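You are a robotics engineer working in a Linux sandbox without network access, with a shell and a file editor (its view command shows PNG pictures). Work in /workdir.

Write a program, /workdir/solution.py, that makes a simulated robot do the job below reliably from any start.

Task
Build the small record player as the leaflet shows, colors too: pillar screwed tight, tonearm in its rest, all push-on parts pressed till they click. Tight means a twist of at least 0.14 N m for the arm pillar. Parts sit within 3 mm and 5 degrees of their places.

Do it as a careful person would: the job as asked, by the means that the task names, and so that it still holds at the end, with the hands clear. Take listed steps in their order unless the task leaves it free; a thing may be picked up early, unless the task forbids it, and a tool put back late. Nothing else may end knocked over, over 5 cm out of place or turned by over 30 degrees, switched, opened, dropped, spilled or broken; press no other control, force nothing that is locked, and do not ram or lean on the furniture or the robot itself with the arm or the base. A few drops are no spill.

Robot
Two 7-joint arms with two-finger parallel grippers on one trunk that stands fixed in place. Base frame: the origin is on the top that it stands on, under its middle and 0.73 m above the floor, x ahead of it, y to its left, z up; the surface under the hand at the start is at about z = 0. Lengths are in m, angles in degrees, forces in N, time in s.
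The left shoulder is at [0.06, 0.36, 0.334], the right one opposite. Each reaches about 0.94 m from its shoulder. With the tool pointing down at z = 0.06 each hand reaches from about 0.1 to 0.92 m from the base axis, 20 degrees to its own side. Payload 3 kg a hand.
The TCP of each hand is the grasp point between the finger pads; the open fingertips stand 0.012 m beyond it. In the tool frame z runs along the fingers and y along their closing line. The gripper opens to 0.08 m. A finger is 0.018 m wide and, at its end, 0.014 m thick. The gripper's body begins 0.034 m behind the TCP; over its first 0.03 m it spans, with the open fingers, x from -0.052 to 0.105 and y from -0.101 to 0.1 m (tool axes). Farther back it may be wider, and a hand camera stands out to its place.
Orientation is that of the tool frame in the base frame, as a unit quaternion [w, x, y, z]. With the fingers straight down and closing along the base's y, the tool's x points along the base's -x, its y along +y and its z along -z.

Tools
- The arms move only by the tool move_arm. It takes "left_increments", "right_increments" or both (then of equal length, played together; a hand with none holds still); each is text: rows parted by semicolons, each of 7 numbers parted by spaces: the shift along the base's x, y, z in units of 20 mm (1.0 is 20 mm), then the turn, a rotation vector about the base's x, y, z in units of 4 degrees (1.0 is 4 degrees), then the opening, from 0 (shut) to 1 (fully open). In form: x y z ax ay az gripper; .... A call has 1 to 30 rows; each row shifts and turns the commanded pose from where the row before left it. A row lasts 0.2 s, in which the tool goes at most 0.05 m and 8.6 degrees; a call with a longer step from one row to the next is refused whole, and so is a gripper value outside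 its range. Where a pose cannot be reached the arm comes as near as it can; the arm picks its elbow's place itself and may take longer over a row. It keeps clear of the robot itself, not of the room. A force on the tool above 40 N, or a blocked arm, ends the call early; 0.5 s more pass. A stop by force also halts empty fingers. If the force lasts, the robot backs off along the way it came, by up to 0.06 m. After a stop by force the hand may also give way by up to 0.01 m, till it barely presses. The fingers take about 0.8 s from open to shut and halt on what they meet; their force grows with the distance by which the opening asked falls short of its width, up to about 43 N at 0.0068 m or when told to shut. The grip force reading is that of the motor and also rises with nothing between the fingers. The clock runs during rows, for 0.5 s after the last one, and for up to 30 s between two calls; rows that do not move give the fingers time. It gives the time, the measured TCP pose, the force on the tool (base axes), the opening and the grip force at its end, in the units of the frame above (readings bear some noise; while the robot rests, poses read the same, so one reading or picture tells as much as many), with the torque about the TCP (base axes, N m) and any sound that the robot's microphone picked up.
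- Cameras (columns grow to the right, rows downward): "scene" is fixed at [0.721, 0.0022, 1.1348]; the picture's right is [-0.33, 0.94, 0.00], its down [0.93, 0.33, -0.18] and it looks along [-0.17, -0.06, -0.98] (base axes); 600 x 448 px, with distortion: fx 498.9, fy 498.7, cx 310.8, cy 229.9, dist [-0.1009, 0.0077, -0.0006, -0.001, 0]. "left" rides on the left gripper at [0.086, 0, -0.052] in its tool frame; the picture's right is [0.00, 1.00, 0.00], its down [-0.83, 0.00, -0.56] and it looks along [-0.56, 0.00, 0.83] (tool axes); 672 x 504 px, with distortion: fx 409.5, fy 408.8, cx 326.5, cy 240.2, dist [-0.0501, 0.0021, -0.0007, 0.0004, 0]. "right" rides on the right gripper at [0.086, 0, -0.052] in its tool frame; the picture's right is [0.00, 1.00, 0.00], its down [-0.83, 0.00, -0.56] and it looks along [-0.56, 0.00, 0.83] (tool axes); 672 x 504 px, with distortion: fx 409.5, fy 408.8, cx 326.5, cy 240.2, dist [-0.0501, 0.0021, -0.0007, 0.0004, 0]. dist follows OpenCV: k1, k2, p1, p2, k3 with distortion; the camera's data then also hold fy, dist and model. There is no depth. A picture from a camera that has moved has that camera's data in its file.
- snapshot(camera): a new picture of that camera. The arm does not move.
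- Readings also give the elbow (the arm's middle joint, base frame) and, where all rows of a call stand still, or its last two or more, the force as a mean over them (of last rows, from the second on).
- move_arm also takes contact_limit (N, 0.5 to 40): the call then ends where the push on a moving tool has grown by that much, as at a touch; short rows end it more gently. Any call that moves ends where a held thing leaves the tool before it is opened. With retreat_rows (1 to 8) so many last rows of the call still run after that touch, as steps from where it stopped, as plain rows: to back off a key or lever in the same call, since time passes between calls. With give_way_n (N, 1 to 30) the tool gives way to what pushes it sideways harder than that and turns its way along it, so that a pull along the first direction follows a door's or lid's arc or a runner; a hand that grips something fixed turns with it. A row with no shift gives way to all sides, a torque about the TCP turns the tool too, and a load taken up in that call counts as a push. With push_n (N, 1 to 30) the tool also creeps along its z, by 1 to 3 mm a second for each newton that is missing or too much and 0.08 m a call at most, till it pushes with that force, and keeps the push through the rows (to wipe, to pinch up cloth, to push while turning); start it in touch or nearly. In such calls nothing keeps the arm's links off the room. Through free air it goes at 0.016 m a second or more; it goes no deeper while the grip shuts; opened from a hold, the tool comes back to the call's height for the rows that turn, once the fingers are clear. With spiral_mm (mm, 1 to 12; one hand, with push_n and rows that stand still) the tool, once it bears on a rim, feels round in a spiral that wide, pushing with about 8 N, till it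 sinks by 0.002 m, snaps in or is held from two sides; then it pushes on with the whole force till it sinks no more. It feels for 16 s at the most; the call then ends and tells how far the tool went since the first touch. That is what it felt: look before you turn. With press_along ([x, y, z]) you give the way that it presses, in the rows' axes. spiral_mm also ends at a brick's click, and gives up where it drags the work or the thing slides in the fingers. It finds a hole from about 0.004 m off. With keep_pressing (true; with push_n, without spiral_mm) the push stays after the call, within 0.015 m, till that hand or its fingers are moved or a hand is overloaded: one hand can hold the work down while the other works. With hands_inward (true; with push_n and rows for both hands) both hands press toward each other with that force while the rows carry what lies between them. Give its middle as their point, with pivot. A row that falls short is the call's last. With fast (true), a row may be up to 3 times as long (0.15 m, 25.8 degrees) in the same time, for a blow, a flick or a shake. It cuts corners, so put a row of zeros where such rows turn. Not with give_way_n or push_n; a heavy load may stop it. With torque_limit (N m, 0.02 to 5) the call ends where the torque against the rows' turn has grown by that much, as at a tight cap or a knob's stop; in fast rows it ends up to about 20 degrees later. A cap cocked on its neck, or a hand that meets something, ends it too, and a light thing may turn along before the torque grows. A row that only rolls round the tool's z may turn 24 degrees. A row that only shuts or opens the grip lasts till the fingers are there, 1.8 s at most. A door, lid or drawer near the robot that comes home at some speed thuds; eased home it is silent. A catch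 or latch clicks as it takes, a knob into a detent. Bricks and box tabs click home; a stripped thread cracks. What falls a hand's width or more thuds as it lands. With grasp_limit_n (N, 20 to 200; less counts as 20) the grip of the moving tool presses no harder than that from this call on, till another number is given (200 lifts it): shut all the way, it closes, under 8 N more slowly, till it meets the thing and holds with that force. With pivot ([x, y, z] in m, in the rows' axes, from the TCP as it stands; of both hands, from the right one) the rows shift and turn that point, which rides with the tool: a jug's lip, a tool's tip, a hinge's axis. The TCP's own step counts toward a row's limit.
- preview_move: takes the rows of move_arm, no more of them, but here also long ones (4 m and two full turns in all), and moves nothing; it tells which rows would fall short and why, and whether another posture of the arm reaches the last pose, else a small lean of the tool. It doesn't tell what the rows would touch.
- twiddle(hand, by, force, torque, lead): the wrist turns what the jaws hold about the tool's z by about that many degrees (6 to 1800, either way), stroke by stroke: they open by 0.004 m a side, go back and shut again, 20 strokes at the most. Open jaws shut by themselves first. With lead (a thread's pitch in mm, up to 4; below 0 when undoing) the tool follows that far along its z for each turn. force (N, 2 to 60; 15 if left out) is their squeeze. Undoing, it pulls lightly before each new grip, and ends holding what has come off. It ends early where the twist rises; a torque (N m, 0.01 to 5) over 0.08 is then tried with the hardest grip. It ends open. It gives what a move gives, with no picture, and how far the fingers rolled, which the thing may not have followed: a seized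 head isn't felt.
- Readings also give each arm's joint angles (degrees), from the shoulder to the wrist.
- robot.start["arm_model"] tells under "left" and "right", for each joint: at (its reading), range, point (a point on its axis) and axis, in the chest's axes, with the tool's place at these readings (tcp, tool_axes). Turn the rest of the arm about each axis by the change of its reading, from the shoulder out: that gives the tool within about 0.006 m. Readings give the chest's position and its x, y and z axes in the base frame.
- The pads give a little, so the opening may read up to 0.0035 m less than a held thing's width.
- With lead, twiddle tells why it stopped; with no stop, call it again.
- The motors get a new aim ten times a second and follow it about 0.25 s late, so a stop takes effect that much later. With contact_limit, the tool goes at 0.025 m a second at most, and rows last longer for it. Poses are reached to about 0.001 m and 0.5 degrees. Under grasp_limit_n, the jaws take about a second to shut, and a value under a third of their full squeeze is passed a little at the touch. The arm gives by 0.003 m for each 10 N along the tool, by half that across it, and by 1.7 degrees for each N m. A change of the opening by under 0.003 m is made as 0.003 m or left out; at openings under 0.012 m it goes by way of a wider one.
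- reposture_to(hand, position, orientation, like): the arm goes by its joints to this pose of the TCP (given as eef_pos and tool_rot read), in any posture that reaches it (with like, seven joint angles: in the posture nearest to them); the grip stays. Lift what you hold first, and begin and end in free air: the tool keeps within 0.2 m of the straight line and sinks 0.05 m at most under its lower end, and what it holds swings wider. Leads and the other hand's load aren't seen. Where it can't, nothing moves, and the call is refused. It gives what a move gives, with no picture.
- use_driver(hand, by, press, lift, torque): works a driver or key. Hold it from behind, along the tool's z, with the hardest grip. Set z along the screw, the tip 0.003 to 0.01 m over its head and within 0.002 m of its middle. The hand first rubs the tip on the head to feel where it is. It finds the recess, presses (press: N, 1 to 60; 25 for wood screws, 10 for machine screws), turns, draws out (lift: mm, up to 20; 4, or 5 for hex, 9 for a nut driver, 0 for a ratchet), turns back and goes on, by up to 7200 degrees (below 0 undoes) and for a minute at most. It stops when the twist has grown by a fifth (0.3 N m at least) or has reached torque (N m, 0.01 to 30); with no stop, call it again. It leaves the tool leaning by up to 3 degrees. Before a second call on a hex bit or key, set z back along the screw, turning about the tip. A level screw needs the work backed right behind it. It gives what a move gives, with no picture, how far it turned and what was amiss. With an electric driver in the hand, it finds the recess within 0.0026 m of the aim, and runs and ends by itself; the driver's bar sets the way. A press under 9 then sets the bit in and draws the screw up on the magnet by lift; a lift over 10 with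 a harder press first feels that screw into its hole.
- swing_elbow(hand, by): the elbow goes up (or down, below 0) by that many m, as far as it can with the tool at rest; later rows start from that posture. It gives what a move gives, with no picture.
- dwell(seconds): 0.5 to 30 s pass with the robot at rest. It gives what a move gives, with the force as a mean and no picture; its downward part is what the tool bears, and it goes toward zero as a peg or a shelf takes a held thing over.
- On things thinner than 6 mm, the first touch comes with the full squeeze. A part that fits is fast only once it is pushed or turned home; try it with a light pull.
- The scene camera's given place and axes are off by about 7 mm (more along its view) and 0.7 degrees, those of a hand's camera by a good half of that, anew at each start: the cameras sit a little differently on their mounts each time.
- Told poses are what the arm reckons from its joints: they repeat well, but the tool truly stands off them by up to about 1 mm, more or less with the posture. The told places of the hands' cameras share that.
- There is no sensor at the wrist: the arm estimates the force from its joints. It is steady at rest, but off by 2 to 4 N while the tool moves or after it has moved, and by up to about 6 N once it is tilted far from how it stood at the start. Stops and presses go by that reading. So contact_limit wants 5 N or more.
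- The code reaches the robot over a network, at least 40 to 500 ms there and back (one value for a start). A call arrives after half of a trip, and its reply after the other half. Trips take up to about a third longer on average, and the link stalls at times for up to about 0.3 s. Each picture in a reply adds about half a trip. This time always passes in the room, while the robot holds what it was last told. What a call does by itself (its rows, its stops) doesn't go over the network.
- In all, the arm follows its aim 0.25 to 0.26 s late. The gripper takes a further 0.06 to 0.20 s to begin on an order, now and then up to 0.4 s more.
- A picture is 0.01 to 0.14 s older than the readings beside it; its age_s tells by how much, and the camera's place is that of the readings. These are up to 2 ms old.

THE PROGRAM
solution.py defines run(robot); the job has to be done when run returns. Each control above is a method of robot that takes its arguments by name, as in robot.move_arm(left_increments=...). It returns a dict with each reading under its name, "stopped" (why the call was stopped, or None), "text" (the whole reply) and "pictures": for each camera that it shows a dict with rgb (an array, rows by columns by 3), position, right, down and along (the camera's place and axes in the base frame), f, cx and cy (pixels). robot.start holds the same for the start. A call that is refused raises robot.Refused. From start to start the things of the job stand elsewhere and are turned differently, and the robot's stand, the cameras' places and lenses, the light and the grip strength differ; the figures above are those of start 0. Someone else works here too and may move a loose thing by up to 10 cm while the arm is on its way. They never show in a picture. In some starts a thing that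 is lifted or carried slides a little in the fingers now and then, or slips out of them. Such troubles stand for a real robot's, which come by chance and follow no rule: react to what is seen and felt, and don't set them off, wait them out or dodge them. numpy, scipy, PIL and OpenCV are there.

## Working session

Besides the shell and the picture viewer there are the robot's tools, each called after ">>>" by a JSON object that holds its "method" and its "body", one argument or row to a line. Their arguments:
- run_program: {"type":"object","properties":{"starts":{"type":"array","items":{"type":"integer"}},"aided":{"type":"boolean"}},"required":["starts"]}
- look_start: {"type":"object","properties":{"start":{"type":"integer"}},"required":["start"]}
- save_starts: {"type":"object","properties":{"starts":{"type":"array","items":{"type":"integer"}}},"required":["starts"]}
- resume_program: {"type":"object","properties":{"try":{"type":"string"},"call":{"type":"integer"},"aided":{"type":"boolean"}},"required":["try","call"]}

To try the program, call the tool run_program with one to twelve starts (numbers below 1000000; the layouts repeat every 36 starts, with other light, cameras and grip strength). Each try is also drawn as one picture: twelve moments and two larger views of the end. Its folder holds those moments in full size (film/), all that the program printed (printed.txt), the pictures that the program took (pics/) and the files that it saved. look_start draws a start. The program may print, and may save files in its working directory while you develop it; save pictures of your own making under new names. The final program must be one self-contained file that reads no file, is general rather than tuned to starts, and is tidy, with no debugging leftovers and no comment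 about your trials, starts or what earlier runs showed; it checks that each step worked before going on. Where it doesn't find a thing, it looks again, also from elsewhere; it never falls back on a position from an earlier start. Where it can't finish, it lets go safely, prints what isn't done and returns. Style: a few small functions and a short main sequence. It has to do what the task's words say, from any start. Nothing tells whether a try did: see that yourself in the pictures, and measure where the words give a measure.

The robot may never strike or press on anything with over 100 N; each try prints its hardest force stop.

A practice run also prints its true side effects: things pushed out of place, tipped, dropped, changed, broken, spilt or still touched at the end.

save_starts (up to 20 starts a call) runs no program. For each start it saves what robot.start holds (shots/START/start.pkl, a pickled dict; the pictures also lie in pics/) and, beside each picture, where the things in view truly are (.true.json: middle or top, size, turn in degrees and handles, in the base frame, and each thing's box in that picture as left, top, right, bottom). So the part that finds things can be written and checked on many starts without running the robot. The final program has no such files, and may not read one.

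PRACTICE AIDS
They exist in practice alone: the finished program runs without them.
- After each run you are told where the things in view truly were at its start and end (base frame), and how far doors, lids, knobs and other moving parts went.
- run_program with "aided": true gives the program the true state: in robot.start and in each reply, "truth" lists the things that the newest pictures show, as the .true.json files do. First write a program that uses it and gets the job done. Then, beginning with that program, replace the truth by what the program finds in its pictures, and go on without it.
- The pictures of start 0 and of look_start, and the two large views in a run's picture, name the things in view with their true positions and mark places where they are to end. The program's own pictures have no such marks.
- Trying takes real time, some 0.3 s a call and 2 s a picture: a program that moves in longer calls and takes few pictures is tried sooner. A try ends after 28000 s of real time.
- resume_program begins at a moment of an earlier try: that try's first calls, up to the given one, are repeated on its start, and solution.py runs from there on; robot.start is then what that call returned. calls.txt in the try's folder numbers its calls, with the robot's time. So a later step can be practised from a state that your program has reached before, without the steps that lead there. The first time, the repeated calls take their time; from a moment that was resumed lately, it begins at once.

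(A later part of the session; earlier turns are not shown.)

```bash
cd /workdir; cat src/e_arm.py src/d_terrain.py src/i_skills.py
```

```text
# ---------------------------------------------------------------- arms

DOWN = spin(y=180)
BALL = unit(np.array([way for way in itertools.product((-1, 0, 1), (-1, 0, 1), (-1, 0)) if any(way)], float))


class Trouble(Exception):
    """A step did not work out."""


def aim(place, yaw=0, tilt=0):
    return shift(*place) @ spin(z=yaw) @ DOWN @ spin(y=tilt)


class Arm:
    """One arm: its kinematics, its moves and its camera."""

    def __init__(self, robot, name):
        self.robot, self.name, self.lens = robot, name, Lens()
        self.side = 1 if name == "left" else -1
        model = robot.start["arm_model"][name]
        chest = np.array(robot.start["chest position"]) * 1000
        self.zero, self.limits = np.array(model["at"]), np.array(model["range"])
        self.axes, self.anchors = unit(np.array(model["axis"])), np.array(model["point"]) * 1000 + chest
        self.home = shift(*(np.array(model["tcp"]) * 1000 + chest))
        self.home[:3, :3] = Rotation.from_matrix(np.transpose(model["tool_axes"])).as_matrix()
        self.twists = np.zeros((7, 4, 4))
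        self.twists[:, :3, :3], self.twists[:, :3, 3] = np.cross(np.eye(3), self.axes[:, None]), np.cross(self.anchors, self.axes)
        self.clicks = 0
        self.read(robot.start)
        self.grip, self.load = self.opening, np.zeros((0, 3))

    def read(self, reply):
        self.reply = reply
        self.tool = shift(*np.array(reply[self.name + "_eef_pos"]) * 1000)
        self.tool[:3, :3] = Rotation.from_quat(reply[self.name + "_tool_rot"], scalar_first=True).as_matrix()
        self.joints = np.array(reply[self.name + "_joint angles"])
        self.opening = reply[self.name + "_gripper_width"] * 1000
        self.force = np.array(reply[self.name + "_wrist_force"])
        self.clicks += bool(re.search("heard:.*(snap|click)", reply["text"]))
        return reply["stopped"]

    @property
    def span(self):
        return self.opening if len(self.load) else self.grip

    def chain(self, joints):
        """The tool's pose, and the axis and a point of each joint, at these joint angles."""
        angles = np.radians(joints - self.zero)[:, None, None]
        steps = np.eye(4) + np.sin(angles) * self.twists + (1 - np.cos(angles)) * (self.twists @ self.twists)
        links = np.array(list(itertools.accumulate(steps, np.matmul)))[:, :3]
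        turned = links[..., :3] @ np.dstack([self.axes, self.anchors])
        return np.vstack([links[-1] @ self.home, (0, 0, 0, 1)]), turned[..., 0], turned[..., 1] + links[..., 3]

    def posture(self, pose, liked):
        """Joint angles near the liked ones that reach the pose well inside their ranges, or None."""
        joints, keep, middle = liked, np.array([1, 0.1, 4, 0.1, 1, 0.5, 0.01]) * 1e-4, self.limits[6].mean()
        for _ in range(20):
            tool, axes, anchors = self.chain(joints)
            error = np.r_[(pose - tool)[:3, 3] / 6, turn_of(pose @ inv(tool))]
            slopes = np.hstack([np.radians(np.cross(axes, tool[:3, 3] - anchors)) / 6, axes])
            step = np.linalg.solve(slopes @ slopes.T + np.diag(2 * keep + 1e-4 * norm(error)), slopes @ error + keep * (liked - joints))
            joints = joints + step * 40 / max(40, norm(step))
            if norm(step) < 1.5 and norm(error) < 0.5:
                joints[6] = (joints[6] - middle + 180) % 360 - 180 + middle
                return joints if self.slack(joints) > 0 else None

    def slack(self, joints):
        """How many degrees the joints have to spare."""
        return min((joints - self.limits[:, 0] - (10, 10, 10, 34, 10, 8, 10)).min(), (self.limits[:, 1] - joints - (10, 10, 10, 3, 10, 10, 10)).min())

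    def column(self, pose, joints):
        """The (pose, joint angles) that the tool passes as it rises from the pose, for as long as the elbow can stay up."""
        twist = 0 if joints is None else max(35, abs(joints[2]) + 10)
        while joints is not None and pose[2, 3] < 500 and abs(joints[2]) < twist:
            yield pose, joints
            pose, last = shift(z=20) @ pose, joints
            joints = self.posture(pose, last)
            joints = None if joints is None or np.abs(joints - last).max() > 25 else joints

    def heading(self, place):
        return np.degrees(np.arctan2(*(place[:2] - self.anchors[0, :2])[::-1]))

    def reaching(self, pose, terrain, rise=0, spare=0):
        """Joint angles, with the elbow up, in which the tool is at the pose and can rise from it; or None."""
        heading = self.heading(pose[:3, 3]) * self.axes[0, 2]
        for wrist in (0, 110, -110):
            joints = self.posture(pose, np.array([heading, 20, 0, 110, wrist, 45, self.limits[6].mean() - wrist]))
            way = list(itertools.islice(self.column(pose, joints), int(np.ceil(rise / 20)) + 1))
            if len(way) >= rise / 20 + 1 and min(self.slack(passed) for _, passed in way) > spare and self.link_room(joints, terrain) >= 8 + spare:
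                return joints

    def link_room(self, joints, terrain):
        tool, axes, (_, shoulder, _, elbow, _, wrist, _) = self.chain(joints)
        limbs = np.vstack([np.linspace(shoulder, elbow, 6)[2:], np.linspace(elbow, wrist, 8)[:-1]])
        side_bar = np.linspace(wrist, elbow, 8)[1:4] - 80 * self.side * axes[5]
        knuckles = np.vstack([np.linspace(wrist - 75 * axes[5], wrist + 75 * axes[5], 4), side_bar, apply(tool, (0, 0, -207))])
        return terrain.room(np.vstack([*(limbs[:, None] + 70 * BALL), *(knuckles[:, None] + 52 * BALL)]))

    def rows(self, poses, wait, pace):
        """The rows of move_arm that lead through these poses and then stand still for a while."""
        rows, last = [], self.tool
        for pose in poses:
            step = np.r_[(pose - last)[:3, 3] / 20, turn_of(pose @ inv(last)) / 4]
            count = int(max(1, np.ceil(norm(step[:3]) * 20 / pace), np.ceil(norm(step[3:]) / 2)))
            rows, last = rows + [step / count] * count, pose
        return [" ".join("%.4f" % v for v in (*row, np.clip(self.grip / 80, 0, 1))) for row in rows + [np.zeros(6)] * wait]

    def move(self, *poses, grip=None, wait=0, pace=40, **options):
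        """Goes through the poses, at most so many mm a row; returns why it was stopped, if it was."""
        self.grip = self.grip if grip is None else grip
        rows = self.rows(poses, wait, pace)
        for start in range(0, len(rows), 30):
            if self.read(self.robot.move_arm(**{self.name + "_increments": ";".join(rows[start:start + 30])}, **options)):
                return self.reply["stopped"]

    def off(self, pose):
        return norm((self.tool - pose)[:3, 3]) + norm(turn_of(self.tool @ inv(pose)))

    def legs(self, start, end):
        """Splits a swing into legs so straight that the robot takes each as it is, rather than a way of its own."""
        places = np.array([self.chain(joints)[0][:3, 3] for joints in np.linspace(start, end, 9)])
        if norm(places - np.linspace(*places[::8], 9), axis=1).max() < 90 and places[:, 2].min() > places[::8, 2].min() - 25:
            return [(start, end)]
        return self.legs(start, (start + end) / 2) + self.legs((start + end) / 2, end)

    def swing(self, start, end, pose):
        try:
            return self.read(self.robot.reposture_to(hand=self.name, position=list(pose[:3, 3] / 1000), like=list(end), orientation=list(
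                Rotation.from_matrix(pose[:3, :3]).as_quat(scalar_first=True))))
        except self.robot.Refused:
            return self.move(*(self.chain(joints)[0] for joints in np.linspace(start, end, 16)[1:-1]), pose)

    def swing_is_free(self, start, end, terrain, margin):
        for joints in np.linspace(start, end, int(np.abs(end - start)[:6].max() / 2 + abs(end - start)[6] / 10) + 2):
            tool = self.chain(joints)[0]
            if min(terrain.hand_room(tool, self.span, 1), terrain.room(apply(tool, self.load)), self.link_room(joints, terrain)) < margin:
                return False
        return True

    def travel(self, goal, terrain, above=0):
        """Rises, swings over by the joints, if need be by way of a raised posture, and comes down over the goal.

        It stops so far above the goal, or higher if the hand might touch something there."""
        above = next(up for up in itertools.count(above, 10) if terrain.hand_room(shift(z=up) @ goal, self.span) >= 0)
        starts = list(self.column(self.tool, self.joints))
        ends = [end for end in self.column(goal, self.reaching(goal, terrain, above)) if end[0][2, 3] >= goal[2, 3] + above - 0.01]
        for detour, margin, height in itertools.product((False, True), (12, 6), range(0, 480, 20)) if ends else ():
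            (lift, start), (over, end) = (min(column, key=lambda pair: abs(pair[0][2, 3] - height)) for column in (starts, ends))
            raised = np.array([self.heading((lift + over)[:3, 3] / 2) * self.axes[0, 2], 10, 0, 95, 0, 75, end[6]])
            swings = [(start, raised), (raised, end)] if detour else [(start, end)]
            if height > min(starts[0][0][2, 3], ends[0][0][2, 3]) - 20 and all(self.swing_is_free(*swing, terrain, margin) for swing in swings):
                break
        else:
            raise Trouble("there is no free way for the %s arm" % self.name)
        if lift is not starts[0][0] or abs(self.span - self.opening) > 4:
            self.check(self.move(lift, pace=20), lift)
        for before, after in (leg for swing in swings for leg in self.legs(*swing)):
            pose = over if after is end else self.chain(after)[0]
            self.check(self.swing(before, after, pose), pose)
        if self.off(shift(z=above) @ goal) > 3:
            self.check(self.move(shift(z=above) @ goal, pace=20, wait=1), shift(z=above) @ goal)

    def check(self, stopped, pose):
        if stopped or self.off(pose) > 12:
            raise Trouble("the %s arm did not get where it was sent: %s" % (self.name, stopped))

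    def look(self):
        return View(self.robot.snapshot(camera=self.name)["pictures"][self.name], self.lens, self.opening)

    def tour(self, place, terrain, tilts=(0, 0, 0, 0)):
        """Pictures from four sides, with the tool as near to the place and as upright as it can be."""
        views, heading = [], self.heading(place)
        turns = (90, 0, -90, -180) if self.joints[6] * self.side < self.limits[6].mean() * self.side else (-180, -90, 0, 90)
        self.grip = 80
        for turn, tilt in zip(turns, tilts):
            for up, lean in sorted(itertools.product(range(0, 161, 20), range(-36, 37, 12)), key=lambda way: way[0] + 2 * abs(way[1])):
                pose = shift(*place) @ spin(z=heading) @ spin(y=lean) @ aim(UP * (up + 2 * tilt), self.side * turn, tilt)
                if terrain.hand_room(pose, 80, 1) >= 12 and self.reaching(pose, terrain, 20, 2) is not None:
                    self.travel(pose, terrain)
                    views.append(self.look())
                    break
        return views


# ---------------------------------------------------------------- what the hands must keep off

CELL = 2
GRID = np.dstack(np.meshgrid(np.arange(0, 900, CELL), np.arange(-800, 800, CELL), indexing="ij")).astype(float)
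MARGINS = np.array([0, 2, 4, 8, 14, 24])


def cells(points):
    index = np.rint((points[..., :2] - GRID[0, 0]) / CELL).astype(int)
    return tuple(np.clip(index[..., k], 0, GRID.shape[k] - 1) for k in (0, 1))


def disc(radius):
    return cv2.getStructuringElement(cv2.MORPH_ELLIPSE, (2 * radius + 1,) * 2)


def relief(things):
    """The height map of (shape, pose) things that stand on the table."""
    heights = np.zeros(GRID.shape[:2], np.float32)
    for shape, pose in things:
        window = tuple(slice(index.min(), index.max() + 1) for index in cells(apply(pose, shape.points)))
        starts = apply(inv(pose), np.insert(GRID[window].reshape(-1, 2), 2, 1000, axis=1))
        tops = 1000 - shape.entry(starts, np.broadcast_to(-pose[2, :3], starts.shape))
        heights[window] = np.maximum(heights[window], tops.reshape(heights[window].shape))
    return heights


class Terrain:
    """A height map, widened by each of the margins."""

    BODY = HAND.points[thinned(HAND.points, np.where(HAND.points[:, 2:] > -36, 4, 9))]
    TIP = FINGER.points[thinned(FINGER.points, 3)]

    def __init__(self, heights):
        self.levels = np.dstack([cv2.dilate(heights, disc(margin // CELL)) for margin in MARGINS])

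    def room(self, points, rise=1.0):
        """The widest margin that is free beside all the points, and rise times as far under them; -2 if none is."""
        free = (points[..., 2:] - self.levels[cells(points)] > 1.3 + rise * MARGINS).all(-2)
        return np.r_[-2, MARGINS][free.sum(-1)]

    def hand_room(self, tool, opening, rise=0.0):
        tips = self.room(apply(tool, np.vstack([(self.TIP + (0, opening / 2, 0)) * (1, side, 1) for side in (1, -1)])), rise)
        return tips if tips < 0 else min(tips, self.room(apply(tool, self.BODY)) - 2)


# ---------------------------------------------------------------- handling a part

def look_around(bench, part, arm):
    """Close pictures of the part from all sides, with the other arm's help if this one does not get there."""
    place, views = np.r_[apply(part.pose, part.shape.middle)[:2], apply(part.pose, part.shape.corners)[:, 2].max() + 45], []
    for arm in (arm, bench.other(arm)):
        views += bench.use(arm).tour(place, bench.terrain()) if len(views) < 3 else []
    return views


def locate(bench, part, setbacks):
    """Takes the part's pose from close pictures, and searches them all over if it is not where it was."""
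    views = look_around(bench, part, bench.arms[int(part.centre[1] < 0)])
    part.fit, part.pose = examine(part, part.centre, views, bench.things(part), bench.floor(part), part.pose)
    if part.fit < max(0.68, (0.72 if part.shape.solids[0][0] == "black" else 0.9) - 0.03 * setbacks):
        part.pose = None
        bench.search([part], views, 0.95, {})
        raise Trouble("the %s is not where it was" % part.name)


def seen_in_hand(part, held, view):
    """The part's pose in the tool's frame, as the hand's camera shows it."""
    pose = refine(part.shape, view.tool @ held, [view], (), (3, 0.1, 3, 0.1, 8, 2), (12, 8, 5, 3, 2, 1.5), axes=view.tool[:3, :3])
    pose = inv(view.tool) @ pose
    return pose @ spin(z=-turn_of(inv(held) @ pose)[2] * part.round)


def slide(part, held, view):
    """By how many mm the part has moved across the line of sight from that pose in the hand."""
    before, now = (apply(pose, part.shape.corners) - MOUNT[:3, 3] for pose in (held, seen_in_hand(part, held, view)))
    return (norm(unit(now) - unit(before), axis=1) * norm(before, axis=1)).mean()


def pick(bench, part, plan):
    """Grips the part, and returns its pose in the tool's frame."""
    arm, tool = bench.use(plan.arm), part.pose @ plan.grasp.tool
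    before = tool @ shift(z=-min(20, 60 * abs(tool[2, 1])))
    arm.grip = plan.opening
    arm.travel(before, bench.terrain(), 35)
    view, things = arm.look(), bench.things(part)
    if view.shows(apply(part.pose, part.shape.corners), things).mean() > 0.5 and merit(part, part.pose, [view], things) < 0.3:
        raise Trouble("the %s has moved" % part.name)
    arm.move(shift(z=8) @ before, before, tool, wait=1, pace=4, contact_limit=9)
    if arm.off(tool) > 4:
        raise Trouble("the hand met something on its way to the %s" % part.name)
    arm.move(grip=0, wait=1)
    if abs(arm.opening + 1 - plan.grasp.width) > 3:
        raise Trouble("the fingers did not get the %s" % part.name)
    miss = inv(arm.tool) @ tool
    return shift(y=-miss[1, 3]) @ miss @ inv(plan.grasp.tool)


def hover(bench, arm, tool):
    """Carries what the hand holds to a little above the goal and all that is under it."""
    terrain, load = bench.terrain(), apply(tool, arm.load)
    arm.travel(tool, terrain, max(0, (terrain.levels[cells(load)][:, 2] - load[:, 2]).max()) + 12)


def gap(arm, tool):
    return arm.tool[2, 3] - tool[2, 3]


def lower(arm, tool, feel=np.inf):
    """Comes straight down on the goal until it is there or touches; feels for the way in if it touches so far too early."""
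    arm.move(shift(z=gap(arm, tool)) @ tool, wait=1)
    arm.move(tool, pace=2.5, wait=1, contact_limit=7)
    if gap(arm, tool) > feel:
        arm.move(wait=10, push_n=10, spiral_mm=4, press_along=[0, 0, -1])


def press(arm, tool, needs_click, forces):
    """Presses with one force after the other, until the tool is down or the part has clicked."""
    for force in forces:
        if not arm.clicks and gap(arm, tool) > (-2 if needs_click else 2):
            arm.move(shift(z=-gap(arm, tool) - force / 3 - 2) @ arm.tool, pace=0.8, contact_limit=force)


def screw_tight(arm):
    for _ in range(4):
        arm.read(arm.robot.twiddle(hand=arm.name, by=1800, force=15, torque=0.22, lead=2.5))
        if "rose to the torque" in arm.reply["text"]:
            return True
    return False


def insert(arm, part, tool):
    """Feels the held part into its seat, and presses or screws it home."""
    screwed = part.name == "arm pillar"
    lower(arm, tool, 11 if screwed else 3.5)
    if not screwed and gap(arm, tool) < 8:
        press(arm, tool, part.pressed, [16])
    if gap(arm, tool) > (11.5 if screwed else 4) and not arm.clicks:
        raise Trouble("the %s did not go onto its seat" % part.name)
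    part.clicked = screwed and screw_tight(arm)


def withdraw(arm):
    arm.move(shift(z=35) @ arm.tool, pace=10)


def release(arm, terrain, width):
    arm.move(grip=opening_for(terrain, arm.tool, width), wait=1)
    arm.load = arm.load[:0]
    withdraw(arm)


def deliver(bench, part, plan, held):
    """Takes the held part to the goal of the plan; returns its pose there."""
    arm, goal = plan.arm, plan.goal
    seen = seen_in_hand(part, held, arm.look())
    hover(bench, arm, goal @ inv(held))
    view = arm.look()
    if arm.opening < plan.grasp.width - 6 or min(slide(part, pose, view) for pose in (seen, held)) > (2.5 if plan.host else 6):
        raise Trouble("the %s slid in the fingers" % part.name)
    if plan.host:
        place = inv(bench.poses[plan.host]) @ goal
        bench.refit(plan.host, [view], [(part.shape, view.tool @ held)])
        goal = bench.poses[plan.host] @ place
    if plan.host is PLINTH:
        insert(arm, part, goal @ inv(held))
    else:
        lower(arm, goal @ inv(held), 3.5 if plan.host else np.inf)
    return goal


def carry(bench, part, plan):
    """Moves the part as planned; puts it back if that goes wrong while it is still in the hand."""
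    arm, held, pose = plan.arm, pick(bench, part, plan), part.pose
    arm.load, arm.clicks, part.pose, part.clicked = apply(held, part.shape.corners), 0, None, False
    try:
        part.pose = deliver(bench, part, plan, held)
    except Trouble:
        arm.move(wait=3)
        if arm.opening > max(2, plan.grasp.width - 8):
            hover(bench, arm, pose @ inv(held))
            lower(arm, pose @ inv(held))
            release(arm, bench.terrain(), plan.grasp.width)
            part.pose = pose
        raise
    release(arm, bench.terrain(part), plan.grasp.width)
    part.clicked |= arm.clicks > 0


def seat_error(bench, part, arm):
    """The part's pose from its seat, as close pictures show it."""
    views = look_around(bench, part, arm)
    bench.refit(PLINTH, views, [(part.shape, part.pose)], part)
    things, seat = bench.things(part), bench.poses[PLINTH] @ part.seat
    poses = [refine(part.shape, shift(z=rise) @ seat, views, things, (0.5, 0.5, 2, 1, 1, 3)) for rise in range(0, 16, 3)]
    part.fit, part.pose = max(((merit(part, pose, views, things), pose) for pose in poses), key=first)
    if part.fit < 0.55:
        raise Trouble("the %s is not on its seat" % part.name)
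    return inv(seat) @ part.pose


def urge(bench, part, plan):
    """Screws the pillar on further, or presses on the top of any other part with the fingertips."""
    arm, seat, screwed = plan.arm, bench.poses[PLINTH] @ part.seat, part.name == "arm pillar"
    height = plan.grasp.tool[2, 3] if screwed else max(part.top, part.waist[2]) + 12
    tool = shift(*part.pose[:3, 3] + UP * height) @ frame(turn=turn_of(plan.goal @ plan.grasp.tool))
    arm.grip, arm.clicks = plan.grasp.width + 9 if screwed else 9 if part.name == "arm rest" else 2.5 * part.bores[1], 0
    bench.use(arm).travel(tool, bench.terrain(), 20)
    lower(arm, tool)
    if screwed:
        part.clicked = screw_tight(arm)
    else:
        press(arm, shift(z=seat[2, 3] - part.pose[2, 3]) @ tool, part.pressed, [16, 26, 35])
        part.clicked |= arm.clicks > 0
    withdraw(arm)


def settle(bench, part, plan):
    """Makes sure that the part is home."""
    for urged in range(3):
        error = seat_error(bench, part, plan.arm)
        home = norm(error[:3, 3]) < 2.3 and norm(turn_of(error)[:2 if part.round else 3]) < 4
        if home and (part.clicked or urged == 2 or not part.pressed):
            part.built, part.pose = True, bench.poses[PLINTH] @ part.seat
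            return
        if urged < 2:
            urge(bench, part, plan)
    raise Trouble("the %s does not go home" % part.name)


def make_room(bench, part):
    """Moves a loose part that lies next to this one."""
    others = [other for other in KIT if other is not part and other.pose is not None and not other.built]
    for distance, other in sorted(((norm(other.centre - part.centre) - other.shape.reach, other) for other in others), key=first):
        if distance < 90 and plan_for(bench, other, seating=False):
            locate(bench, other, 0)
            plan = plan_for(bench, other, 1, seating=False)
            return carry(bench, other, plan) if plan else None
    raise Trouble("there is no way to take the %s" % part.name)


def advance(bench, part, setbacks):
    """Takes the next step towards building the part in."""
    locate(bench, part, setbacks)
    plan = plan_for(bench, part, min(setbacks, 2.5))
    if plan is None:
        return make_room(bench, part)
    if not (part.clicked and plan.host is PLINTH and norm((part.pose - plan.goal)[:3, 3]) < 10):
        carry(bench, part, plan)
    if plan.host is PLINTH:
        settle(bench, part, plan)


def let_go(bench):
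    """Sets down what a hand still holds, and lifts the hands off the table."""
    for arm in bench.arms:
        if len(arm.load) and arm.opening > 2:
            lower(arm, shift(z=-apply(arm.tool, arm.load)[:, 2].min()) @ arm.tool)
        if arm.grip == 0:
            release(arm, bench.terrain(), arm.opening)
        elif arm.tool[2, 3] < 100:
            withdraw(arm)


def build(bench, part):
    """Builds one part in, with a new look over the table when it is lost or things keep going wrong."""
    setbacks, unchecked, places = 0, 0, []
    for _ in range(20):
        try:
            if part.pose is None or unchecked > 2:
                unchecked, part.sought, places = 0, part.sought + places[-1:], []
                bench.survey()
            if part.pose is None:
                raise Trouble("the %s is not to be seen" % part.name)
            places.append(part.centre)
            advance(bench, part, setbacks)
        except Trouble as trouble:
            print("Trying again:", trouble)
            setbacks, unchecked = setbacks + 1, unchecked + 1
            let_go(bench)
        if part.built:
            return
    raise Trouble("the %s could not be built in" % part.name)


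def run(robot):
    bench = Bench(robot)
    try:
        bench.first_survey()
        for part in KIT:
            build(bench, part)
        for arm in bench.arms:
            bench.park(arm)
    except (Trouble, robot.Refused) as trouble:
        let_go(bench)
        print("Stopped:", trouble)
        print("Not done:", ", ".join(part.name for part in KIT if not part.built) or "moving the hands aside")
```

```bash
cd /workdir; cat src/a_geometry.py src/b_kit.py src/h_plan.py
```

```text
"""Builds the small record player of the leaflet.  Lengths are in mm, angles in degrees, poses are 4 x 4 frames."""
import collections
import itertools
import re

import cv2
import numpy as np
from numpy.linalg import inv, norm
from scipy.spatial import ConvexHull
from scipy.spatial.transform import Rotation

cv2.setNumThreads(1)
RANDOM = np.random.default_rng(0)
UP = np.array([0.0, 0.0, 1.0])


# ---------------------------------------------------------------- frames and shapes

def frame(place=(0, 0, 0), turn=(0, 0, 0)):
    result = np.eye(4)
    result[:3, :3] = cv2.Rodrigues(np.radians(np.array(turn, float)))[0]
    result[:3, 3] = place
    return result


def shift(x=0, y=0, z=0):
    return frame((x, y, z))


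def spin(x=0, y=0, z=0):
    return frame(turn=(x, y, z))


def turn_of(pose):
    return np.degrees(cv2.Rodrigues(pose[:3, :3])[0].ravel())


def tilt_of(pose):
    return np.degrees(np.arccos(np.clip(pose[2, 2], -1, 1)))


def apply(pose, points):
    return np.asarray(points, float) @ pose[:3, :3].T + pose[:3, 3]


def unit(vectors):
    return vectors / (norm(vectors, axis=-1, keepdims=True) + 1e-12)


def nudged(pose, step, about):
    """The pose shifted by step[:3] and turned by step[3:] about a point, in base axes."""
    return frame(about + step[:3], step[3:]) @ shift(*-about) @ pose


def lathe(colour, *rings, at=np.eye(4)):
    """A convex round solid from (radius, height) pairs."""
    sides = 4 * int(np.clip(max(r for r, _ in rings) * 0.7, 5, 24))
    angles = np.arange(sides) * 2 * np.pi / sides
    return colour, apply(at, [(r * np.cos(a), r * np.sin(a), z) for r, z in rings for a in angles])


def rod(colour, radius, low, high, at=np.eye(4)):
    return lathe(colour, (radius, low), (radius, high), at=at)


def spot(colour, radius, height, at=np.eye(4)):
    """A disc drawn on a face: the mouth of a hole, or an inlay."""
    return rod(colour, radius, height - 0.05, height + 0.05, at)


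def box(colour, xs, ys, zs, at=np.eye(4)):
    return colour, apply(at, list(itertools.product(xs, ys, zs)))


def thinned(points, cell):
    """Indices of about one point in each cube of that size."""
    return np.unique(np.floor(points / cell) * cell, axis=0, return_index=True)[1]


class Shape:
    """A union of coloured convex solids, with samples of its edges and of its skin.

    A solid without a colour ("") is judged by its edges alone, and one with None only hides what is behind it."""

    def __init__(self, *solids, spacing=2.5):
        self.solids, self.planes, edges, skin, colours = solids, [], [], np.zeros((0, 2, 3)), np.array([], str)
        for colour, corners in solids:
            hull = ConvexHull(corners)
            normals, triangles = hull.equations[:, :3], corners[hull.simplices]
            self.planes.append(np.unique(hull.equations.round(5), axis=0))
            for face, k in np.argwhere(hull.neighbors > np.arange(len(normals))[:, None]):
                one, two = normals[face], normals[hull.neighbors[face, k]]
                a, b = np.delete(triangles[face], k, axis=0)
                if colour is not None and one @ two < 0.99999 and norm(b - a) > 0.3:
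                    count = max(1, round(norm(b - a) / spacing))
                    edges += [(a + (b - a) * (i + 0.5) / count, (b - a) / count, one, two) for i in range(count)]
            areas = norm(np.cross(*(triangles[:, 1:] - triangles[:, :1]).transpose(1, 0, 2)), axis=1)
            faces = RANDOM.choice(len(areas), int(hull.area / spacing ** 2) + 1, p=areas / areas.sum())
            spots = np.einsum("nk,nkd->nd", RANDOM.dirichlet((1, 1, 1), len(faces)), triangles[faces])
            bare = (skin[:, 0] @ self.planes[-1][:, :3].T + self.planes[-1][:, 3]).max(1) > 0.3
            skin = np.vstack([skin[bare], np.stack([spots, normals[faces]], 1)])
            colours = np.r_[colours[bare], [colour or ""] * len(faces)]
        order = RANDOM.permutation(len(skin))
        self.edges, self.skin, self.colours = np.array(edges), skin[order], colours[order]
        self.points = np.vstack([self.edges[:, 0], self.skin[:, 0]])
        self.corners = self.edges[thinned(self.edges[:, 0], spacing * 1.5), 0]
        self.middle = (self.points.min(0) + self.points.max(0)) / 2
        self.reach = norm(self.points - self.middle, axis=1).max()
        self.centres = np.array([corners.mean(0) for _, corners in solids])
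        self.radii = np.array([norm(corners - corners.mean(0), axis=1).max() for _, corners in solids])

    def entry(self, starts, rays):
        """How far along its ray each start enters the shape, in lengths of that ray; infinite where it misses."""
        first = np.full(len(starts), np.inf)
        to_centres = self.centres[:, None] - starts
        passing = (to_centres ** 2).sum(2) - (to_centres * unit(rays)).sum(2) ** 2 < self.radii[:, None] ** 2
        for planes, near in zip(self.planes, passing):
            if near.any():
                rate = rays[near] @ planes[:, :3].T + 1e-9
                crossing = -(starts[near] @ planes[:, :3].T + planes[:, 3] + 0.1) / rate
                enter, leave = np.where(rate < 0, crossing, 0).max(1), np.where(rate > 0, crossing, np.inf).min(1)
                first[near] = np.minimum(first[near], np.where(enter < leave, enter, np.inf))
        return first


# ---------------------------------------------------------------- the kit and the gripper

def pin(radius, low, high, at=np.eye(4)):
    return lathe("steel", (radius, low), (radius, high - 1), (radius - 0.8, high), at=at)


def tine(side):
    return "black", np.array([(x, side * y, z) for x in (-4.8, 4.8) for y, z in ((4.6, 46), (9.5, 46), (9.5, 56), (7.6, 56), (4.6, 52))])


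class Part:
    """A part of the kit.  Its frame has z along its axis, up when built in, and its origin at its foot.

    The first solid is the one to search for.  The waist (width, from, to) is where the fingers hold it to build it in,
    and the girths are where they may take it from the side."""

    def __init__(self, name, seat, waist, *solids, bores=(0, 0), lies=(0, 90, 180), pressed=False, girths=None):
        self.name, self.seat, self.bores, self.lies, self.pressed = name, seat, bores, lies, pressed
        self.waist, self.girths = waist, girths or [waist]
        self.top = max(float(corners[:, 2].max()) for _, corners in solids if norm(corners[:, :2].mean(0)) < 1)
        mouths = [spot("", radius, height) for radius, height in zip(bores, (0, self.top)) if radius]
        self.shape = Shape(*solids, *mouths, spacing=np.clip(max(np.ptp(c, axis=0).max() for _, c in solids) / 16, 1.5, 4))
        self.round = all(norm(corners[:, :2].mean(0)) < 1 for _, corners in solids)
        self.pose, self.fit, self.clicked, self.built, self.sought = None, 0, False, False, []

    @property
    def centre(self):
        return apply(self.pose, self.shape.centres[0])


SPINDLE, MOTOR, IDLER, STUD = shift(0, -72), shift(-54, -100.6), shift(-61.55, -72.1), shift(-55, 56)
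SOCKET, WELL, SPEED, VOLUME = shift(20, 56), shift(-40, 125), shift(55, 97), shift(55, 143)
PLINTH = Shape(box("teal", (-100, 100), (-170, 170), (-12, 0)), box(None, (-99, 99), (-169, 169), (-36, -12)),
               spot("", 5.25, 0, SOCKET), spot("", 18.5, 0, WELL), pin(3.9, 0, 62, SPINDLE), pin(2.45, 0, 14, MOTOR),
               pin(2.95, 0, 16, IDLER), pin(3.95, 0, 12, STUD), pin(2.95, 0, 13, SPEED), pin(2.95, 0, 13, VOLUME), spacing=3)
BOARD = Shape(box("board", (-170, 199), (-400, 400), (-45, -36)), spacing=10)
JIG = Shape(box("wood", (-20, 20), (-20, 20), (-14, 0)), spot("", 5.7, 0))
LEAFLET = Shape(box("white", (-4, 0), (-212, 212), (0, 303), spin(y=-30)), spacing=10)

KIT = [
    Part("bearing bush", SPINDLE, (22, 0, 22), rod("white", 11, 0, 22), bores=(4.1, 4.1), lies=(0, 90)),
    Part("motor pulley", MOTOR, (14, 0, 18), rod("brass", 7, 0, 18), bores=(3, 0), pressed=True),
    Part("idler wheel", IDLER, (42, 1, 8.5), rod("red", 21.1, 1, 8.3), rod("steel", 15.8, 0, 9), bores=(3.1, 3.1), lies=(0,)),
    Part("idler cap", IDLER @ shift(z=9), (16, 0, 10), rod("yellow", 8, 0, 10), bores=(3.3, 0), pressed=True),
    Part("platter", SPINDLE @ shift(z=4), (38.5, 23, 43), rod("black", 85, 21, 22.5), rod("", 87.6, 0, 21.5),
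         lathe("", (18.6, 22), (18.6, 42.5), (17.2, 44.2)), spot("steel", 17, 44.2), bores=(0, 4.1), lies=(0,)),
    Part("record weight", SPINDLE @ shift(z=48), (46, 0, 18), rod("brass", 23, 0, 18), bores=(4.1, 4.1), lies=(0, 90)),
    Part("arm rest", SOCKET @ shift(z=-12), (19, 38, 56), rod("black", 7.9, 12, 46), lathe("black", (4, 0), (4.9, 1), (4.9, 12)),
         tine(1), tine(-1), lies=(0, 90), pressed=True, girths=[(16, 14, 45), (9.8, 1, 12)]),
    Part("arm pillar", STUD, (26, 0, 30), rod("black", 12.9, 0, 30), pin(2.45, 30, 55.3), bores=(4.6, 0), lies=(0, 90),
         pressed=True, girths=[(26, 0, 30), (4.9, 31, 55)]),
    Part("tonearm", STUD @ shift(z=30), (20, 0, 16), box("red", (102, 128), (-7.5, 7.5), (0, 13)), rod("steel", 10, 0, 16),
         rod("steel", 3.9, 9, 102, shift(z=8) @ spin(y=90)), box("steel", (-42.5, -7), (-6, 6), (0, 6)), pin(2.9, 6, 21, shift(-32)),
         bores=(2.7, 2.7), lies=(0,)),
    Part("counterweight", STUD @ shift(-32, 0, 36), (18.5, 0, 13), rod("steel", 9.2, 0, 13), bores=(3.3, 3.3), lies=(0, 90)),
    Part("pivot cap", STUD @ shift(z=46), (16, 0, 13), rod("blue", 7.9, 0, 13), bores=(3, 0), pressed=True),
    Part("speaker", WELL @ shift(z=-14), (50, 14, 26), rod("chrome", 25, 14, 25.5), rod("chrome", 17.8, 0, 14), spot("black", 22.9, 25.5),
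         lies=(0, 62, 90, 180), girths=[(50, 14, 26), (35.6, 0, 14)]),
    Part("orange knob", VOLUME, (24, 0, 20), rod("orange", 11.7, 0, 20), bores=(3.3, 0), pressed=True),
    Part("white knob", SPEED, (24, 0, 20), rod("white", 11.7, 0, 20), bores=(3.3, 0), pressed=True),
    Part("grille", WELL, (58, 0, 18), rod("cream", 29, 0, 18), spot("", 22.85, 18), spot("", 3.15, 18), spot("", 25.5, 0), pressed=True),
]

MOUNT = frame((86.4, 0, -52)) @ spin(y=-34.2) @ spin(z=90)
FINGER = Shape(box("", (-9.4, 9.4), (0, 14), (-6, 9.5)), box("", (-7, 7), (0, 14), (9.5, 12)),
               ("", np.array([(x, y, z) for x in (-10, 10) for y, z in ((8, -6), (14, -6), (18, -34), (27, -34))], float)), spacing=3)
HAND = Shape(("", np.array([(x * wide, y, z) for x in (-1, 1) for y in (-102, 102) for wide, z in ((21, -34), (28, -100))], float)),
             box("", (-53, -20), (-19, 19), (-90, -47)), box("", (20, 85), (-14, 14), (-90, -60)),
             box("", (-15, 15), (-15, 15), (-32, -2), MOUNT), rod("", 48, -170, -103), box("", (-25, 25), (0, 95), (-150, -108)))


def fingers(tool, opening):
    return [(FINGER, tool @ spin(z=side) @ shift(y=opening / 2)) for side in (0, 180)]


# ---------------------------------------------------------------- choosing a grasp

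Grasp = collections.namedtuple("Grasp", "tool width worth")
Plan = collections.namedtuple("Plan", "arm grasp opening goal host")
TIPS = [(7, 0, 12), (-7, 0, 12), (9.4, 0, 9.5), (-9.4, 0, 9.5)]


def hold_length(tool, low, high):
    """How much of the part's axis, between two heights, lies between the pads of a tool given in the part's frame."""
    x, _, z = apply(inv(tool), np.arange(low + 0.25, high, 0.5)[:, None] * UP).T
    return 0.5 * ((np.abs(x) < 8.5) & (z > -6) & (z < 11)).sum()


def fits_hand(part, tool, width):
    """Whether the part keeps off the palm, and nothing wider than that meets the pads."""
    x, y, z = apply(inv(tool), part.shape.corners).T
    return z.min() > -31 and not ((np.abs(x) < 11.5) & (z < 13) & (np.abs(y) > width / 2 + 0.6)).any()


def ease(terrain, tool, width):
    """What the room round the open hand and its lean are worth."""
    room = terrain.hand_room(tool, width + 7) if tool[2, 2] < -0.15 else -2
    return 2 * np.log2(1 + room) - max(0, 125 - tilt_of(tool)) / 6 if room >= 0 else -np.inf


def opening_for(terrain, tool, width):
    """How far the fingers open round a thing that wide."""
    return min(width + 7 + np.clip(terrain.hand_room(tool, width + 7), 0, 8), 80)


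def top_grasps(part):
    """Grasps along the part's axis, as it is built in with; the fingertips stay well above what it is pressed onto."""
    width, low, high = part.waist
    lowest = low + (min(4.9, (high - low) * 0.35) if part.pressed else 1.9)
    tools = [shift(aside, 0, tip + 12) @ DOWN for tip in np.arange(lowest, high - 4.5, 1.5)
             for aside in ((0,) if part.top > 50 or not part.round else (0, -3.5, 3.5))]
    return [Grasp(spin(z=yaw) @ tool, width, hold_length(tool, low, high) / 2 - abs(tool[0, 3]) * 1.5)
            for tool in tools if fits_hand(part, tool, width) for yaw in range(0, 360, 15 if part.round else 180)]


def side_grasps(part, terrain, girth, tilt):
    """For each way the fingers can come at a girth, the best grasp with which the part can be set down at that tilt."""
    (width, low, high), rise, grasps = girth, part.pose[2, :3], []
    level = np.degrees(np.arctan2(rise[1], rise[0]))
    yaws = range(0, 360, 15) if abs(rise[2]) > 0.7 else [side + roll for side in (0, 180) for roll in (-26, -17, -8, 0, 8, 17, 26)]
    for slant in (slant for slant in range(-180, 180, 6) if abs(abs(slant) - tilt) < 80):
        turn = spin(y=-tilt if slant > 0 else tilt)
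        ground = apply(turn, part.shape.corners)[:, 2].min() if tilt else low
        tools = [shift(aside, 0, height) @ DOWN @ spin(y=slant) @ shift(z=-3)
                 for aside in range(-8, 9, 2) for height in np.linspace(low - 5, high + 6, 20)]
        held = [(min(hold_length(tool, low, high), 14) / 2 + 0.05 * (tool[2, 3] - abs(tool[0, 3])) - 4 * (width < 10), tool) for tool in tools
                if apply(turn @ tool, TIPS)[:, 2].min() > ground + 1.6 and hold_length(tool, low, high) >= min(5, (high - low) * 0.35)
                and fits_hand(part, tool, width)]
        for yaw in yaws if held else ():
            turned = [Grasp(spin(z=level + yaw) @ tool, width, worth) for worth, tool in held[::1 + len(held) // 40]]
            grasps.append(max(turned, key=lambda grasp: grasp.worth + ease(terrain, part.pose @ grasp.tool, width)))
    return [grasp for grasp in grasps if part.round or fits_hand(part, grasp.tool, width)]


def pinches(part):
    """Grasps from above, across a solid of the part from any side, in which it neither turns nor squeezes out."""
    def between(tool, beyond=0):
        x, y, z = apply(inv(tool), part.shape.points).T
        return np.r_[0, y[(np.abs(x) < 9.4 + beyond) & (z < 11 + beyond)]]

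    axis = part.pose[:2, 2 if 45 < tilt_of(part.pose) < 135 else 0]
    centres = apply(part.pose, [corners.mean(0) for _, corners in part.shape.solids if np.ptp(corners[:, 2]) > 3])
    for centre, yaw, lean, aside, rise in itertools.product(centres, range(0, 360, 15), (-20, 0, 20), (-5, 0, 5), (6, 8.5)):
        tool = inv(part.pose) @ aim(centre, yaw + np.degrees(np.arctan2(axis[1], axis[0])), lean) @ shift(aside, 0, -rise)
        y = between(tool)
        width, tool = np.ptp(y), tool @ shift(y=(y.max() + y.min()) / 2)
        if (len(y) > 20 and width < 66 and fits_hand(part, tool, width) and np.ptp(between(tool, 3.5)) < width + 1
                and min(np.ptp(between(tool @ spin(z=turn))) for turn in (-12, 12)) > width - 0.3):
            yield Grasp(tool, width, 3 - abs(aside) / 3 - width / 7 - rise / 3)


def free_spots(bench, part):
    """Level places, clear of pins, holes and other things, where the part can be set down."""
    edge = part.waist[0] / 2 + 12
    rim = [(x * (100 - edge), y, 0) for x in (-1, 1) for y in range(-135, 136, 45)]
    rim += [(x, y * (170 - edge), 0) for x in (-45, 0, 45) for y in (-1, 1)]
    spots = [*apply(bench.poses[PLINTH], [spot for spot in rim if norm(spot - WELL[:3, 3]) > 25 + edge]),
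             *apply(bench.poses[BOARD], [(x, y, -36) for x in (-70, -20, 30, 80, 130) for y in (-350, -300, -250, 250, 300, 350)])]
    heights = np.maximum(relief(bench.things(part)), bench.clutter)
    return [spot for spot in spots if norm(spot - part.centre) > 30
            and norm(GRID[heights > spot[2] + 2] - spot[:2], axis=1).min() > part.shape.reach + 10]


def seats(bench, part):
    """Goals (pose, host, cost) on the part's seat; a loose part may be let go a little above it."""
    return [(shift(z=drop) @ bench.poses[PLINTH] @ part.seat @ spin(z=yaw), PLINTH, 3 * drop ** 0.5)
            for drop in ((0,) if part.pressed else (0, 3, 6, 9))
            for yaw in range(0, 360, 15 if part.round else 180 if part.name == "arm rest" else 360)]


def beds(bench, part, tilt, spots, terrain, grasp):
    """Goals where the part stands or lies at that tilt; where it lies, best with room for a hand to lean far over its top."""
    if part.name == "arm rest" and tilt == 0:
        return [(bench.poses[JIG] @ shift(z=-12) @ spin(z=yaw), JIG, 0) for yaw in range(0, 360, 10)]
    turn = spin(y=tilt) @ spin(z=-np.degrees(np.arctan2(grasp.tool[1, 2], grasp.tool[0, 2]))) @ shift(*-part.shape.middle)
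    turn = shift(z=-apply(turn, part.shape.corners)[:, 2].min()) @ turn
    return [(shift(*spot) @ spin(z=yaw) @ turn, None,
             sum(12 for lean in (36, 64) if tilt > 45 and terrain.room(apply(aim(spot + UP * 8, yaw, lean), terrain.BODY)) < 8))
            for spot in RANDOM.permutation(spots)[:16] for yaw in range(0, 360, 30)]


def best_plan(bench, part, grasps, goals_of, terrain, whim):
    """The best plan that an arm can carry out, with so much of chance in the choice; or None."""
    known, plans, highest = {}, [], bench.terrain(part)

    def once(tool, what, find):
        key = (tool[:3] * (50, 50, 50, 2)).round().astype(int).tobytes(), what
        known[key] = known[key] if key in known else find()
        return known[key]

    def reached(arm, tool):
        return once(tool, arm, lambda: arm.reaching(tool, highest, 80, 2.5) is not None)

    def best_for(grasp, start):
        arms, ranked = [arm for arm in bench.arms if reached(arm, start)], []
        for goal, host, cost in goals_of(grasp) if arms else ():
            end = goal @ grasp.tool
            value = once(end, grasp.width, lambda: ease(terrain, end, grasp.width) + RANDOM.normal(0, whim)) - cost
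            value -= norm(end[:2, 3] - start[:2, 3]) / 150 + norm(end[:3, :3] - start[:3, :3]) / 3
            ranked += [(value - norm([start[:3, 3], end[:3, 3]] - arm.anchors[0], axis=1).sum() / 150, Plan(arm, grasp, 0, goal, host))
                       for arm in arms if value > -np.inf]
        return next((pair for pair in sorted(ranked, key=first, reverse=True)[:40] if reached(pair[1].arm, pair[1].goal @ grasp.tool)), None)

    takings = [(grasp.worth + ease(terrain, part.pose @ grasp.tool, grasp.width) + RANDOM.normal(0, whim), grasp) for grasp in grasps]
    for taking, grasp in sorted((pair for pair in takings if pair[0] > -np.inf), key=first, reverse=True)[:250]:
        found = best_for(grasp, part.pose @ grasp.tool) if len(plans) < 40 else None
        plans += [(taking + found[0], found[1])] if found else []
    if plans:
        plan = max(plans, key=first)[1]
        return plan._replace(opening=opening_for(terrain, part.pose @ plan.grasp.tool, plan.grasp.width))


def plan_to_move(bench, part, terrain, whim):
    """How to stand the part up or, failing that, to lay it down where it is easier to take.

    A round part may be let go a little short of level; it settles by itself."""
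    spots, now = free_spots(bench, part), round(tilt_of(levelled(part, part.pose)))
    for tilt in (lie + short for lie in part.lies for short in ((0, 13) if part.round else (0,)) if lie + short <= now):
        grasps = [grasp for girth in part.girths for grasp in side_grasps(part, terrain, girth, tilt)]
        grasps += pinches(part) if tilt == now else []
        plan = best_plan(bench, part, grasps, lambda grasp: beds(bench, part, tilt, spots, terrain, grasp), terrain, whim)
        if plan:
            return plan


def plan_for(bench, part, whim=0, seating=True):
    """How to build the part in or else to move it; if need be, hoping that unknown things are lower than they might be."""
    goals, grasps = seats(bench, part), top_grasps(part) if seating and tilt_of(part.pose) < 40 else []
    for terrain in (bench.terrain(part, share) for share in (1, 0.8, 0.6, 0.4)):
        plan = best_plan(bench, part, grasps, lambda grasp: goals, terrain, whim) or plan_to_move(bench, part, terrain, whim)
        if plan:
            return plan
```

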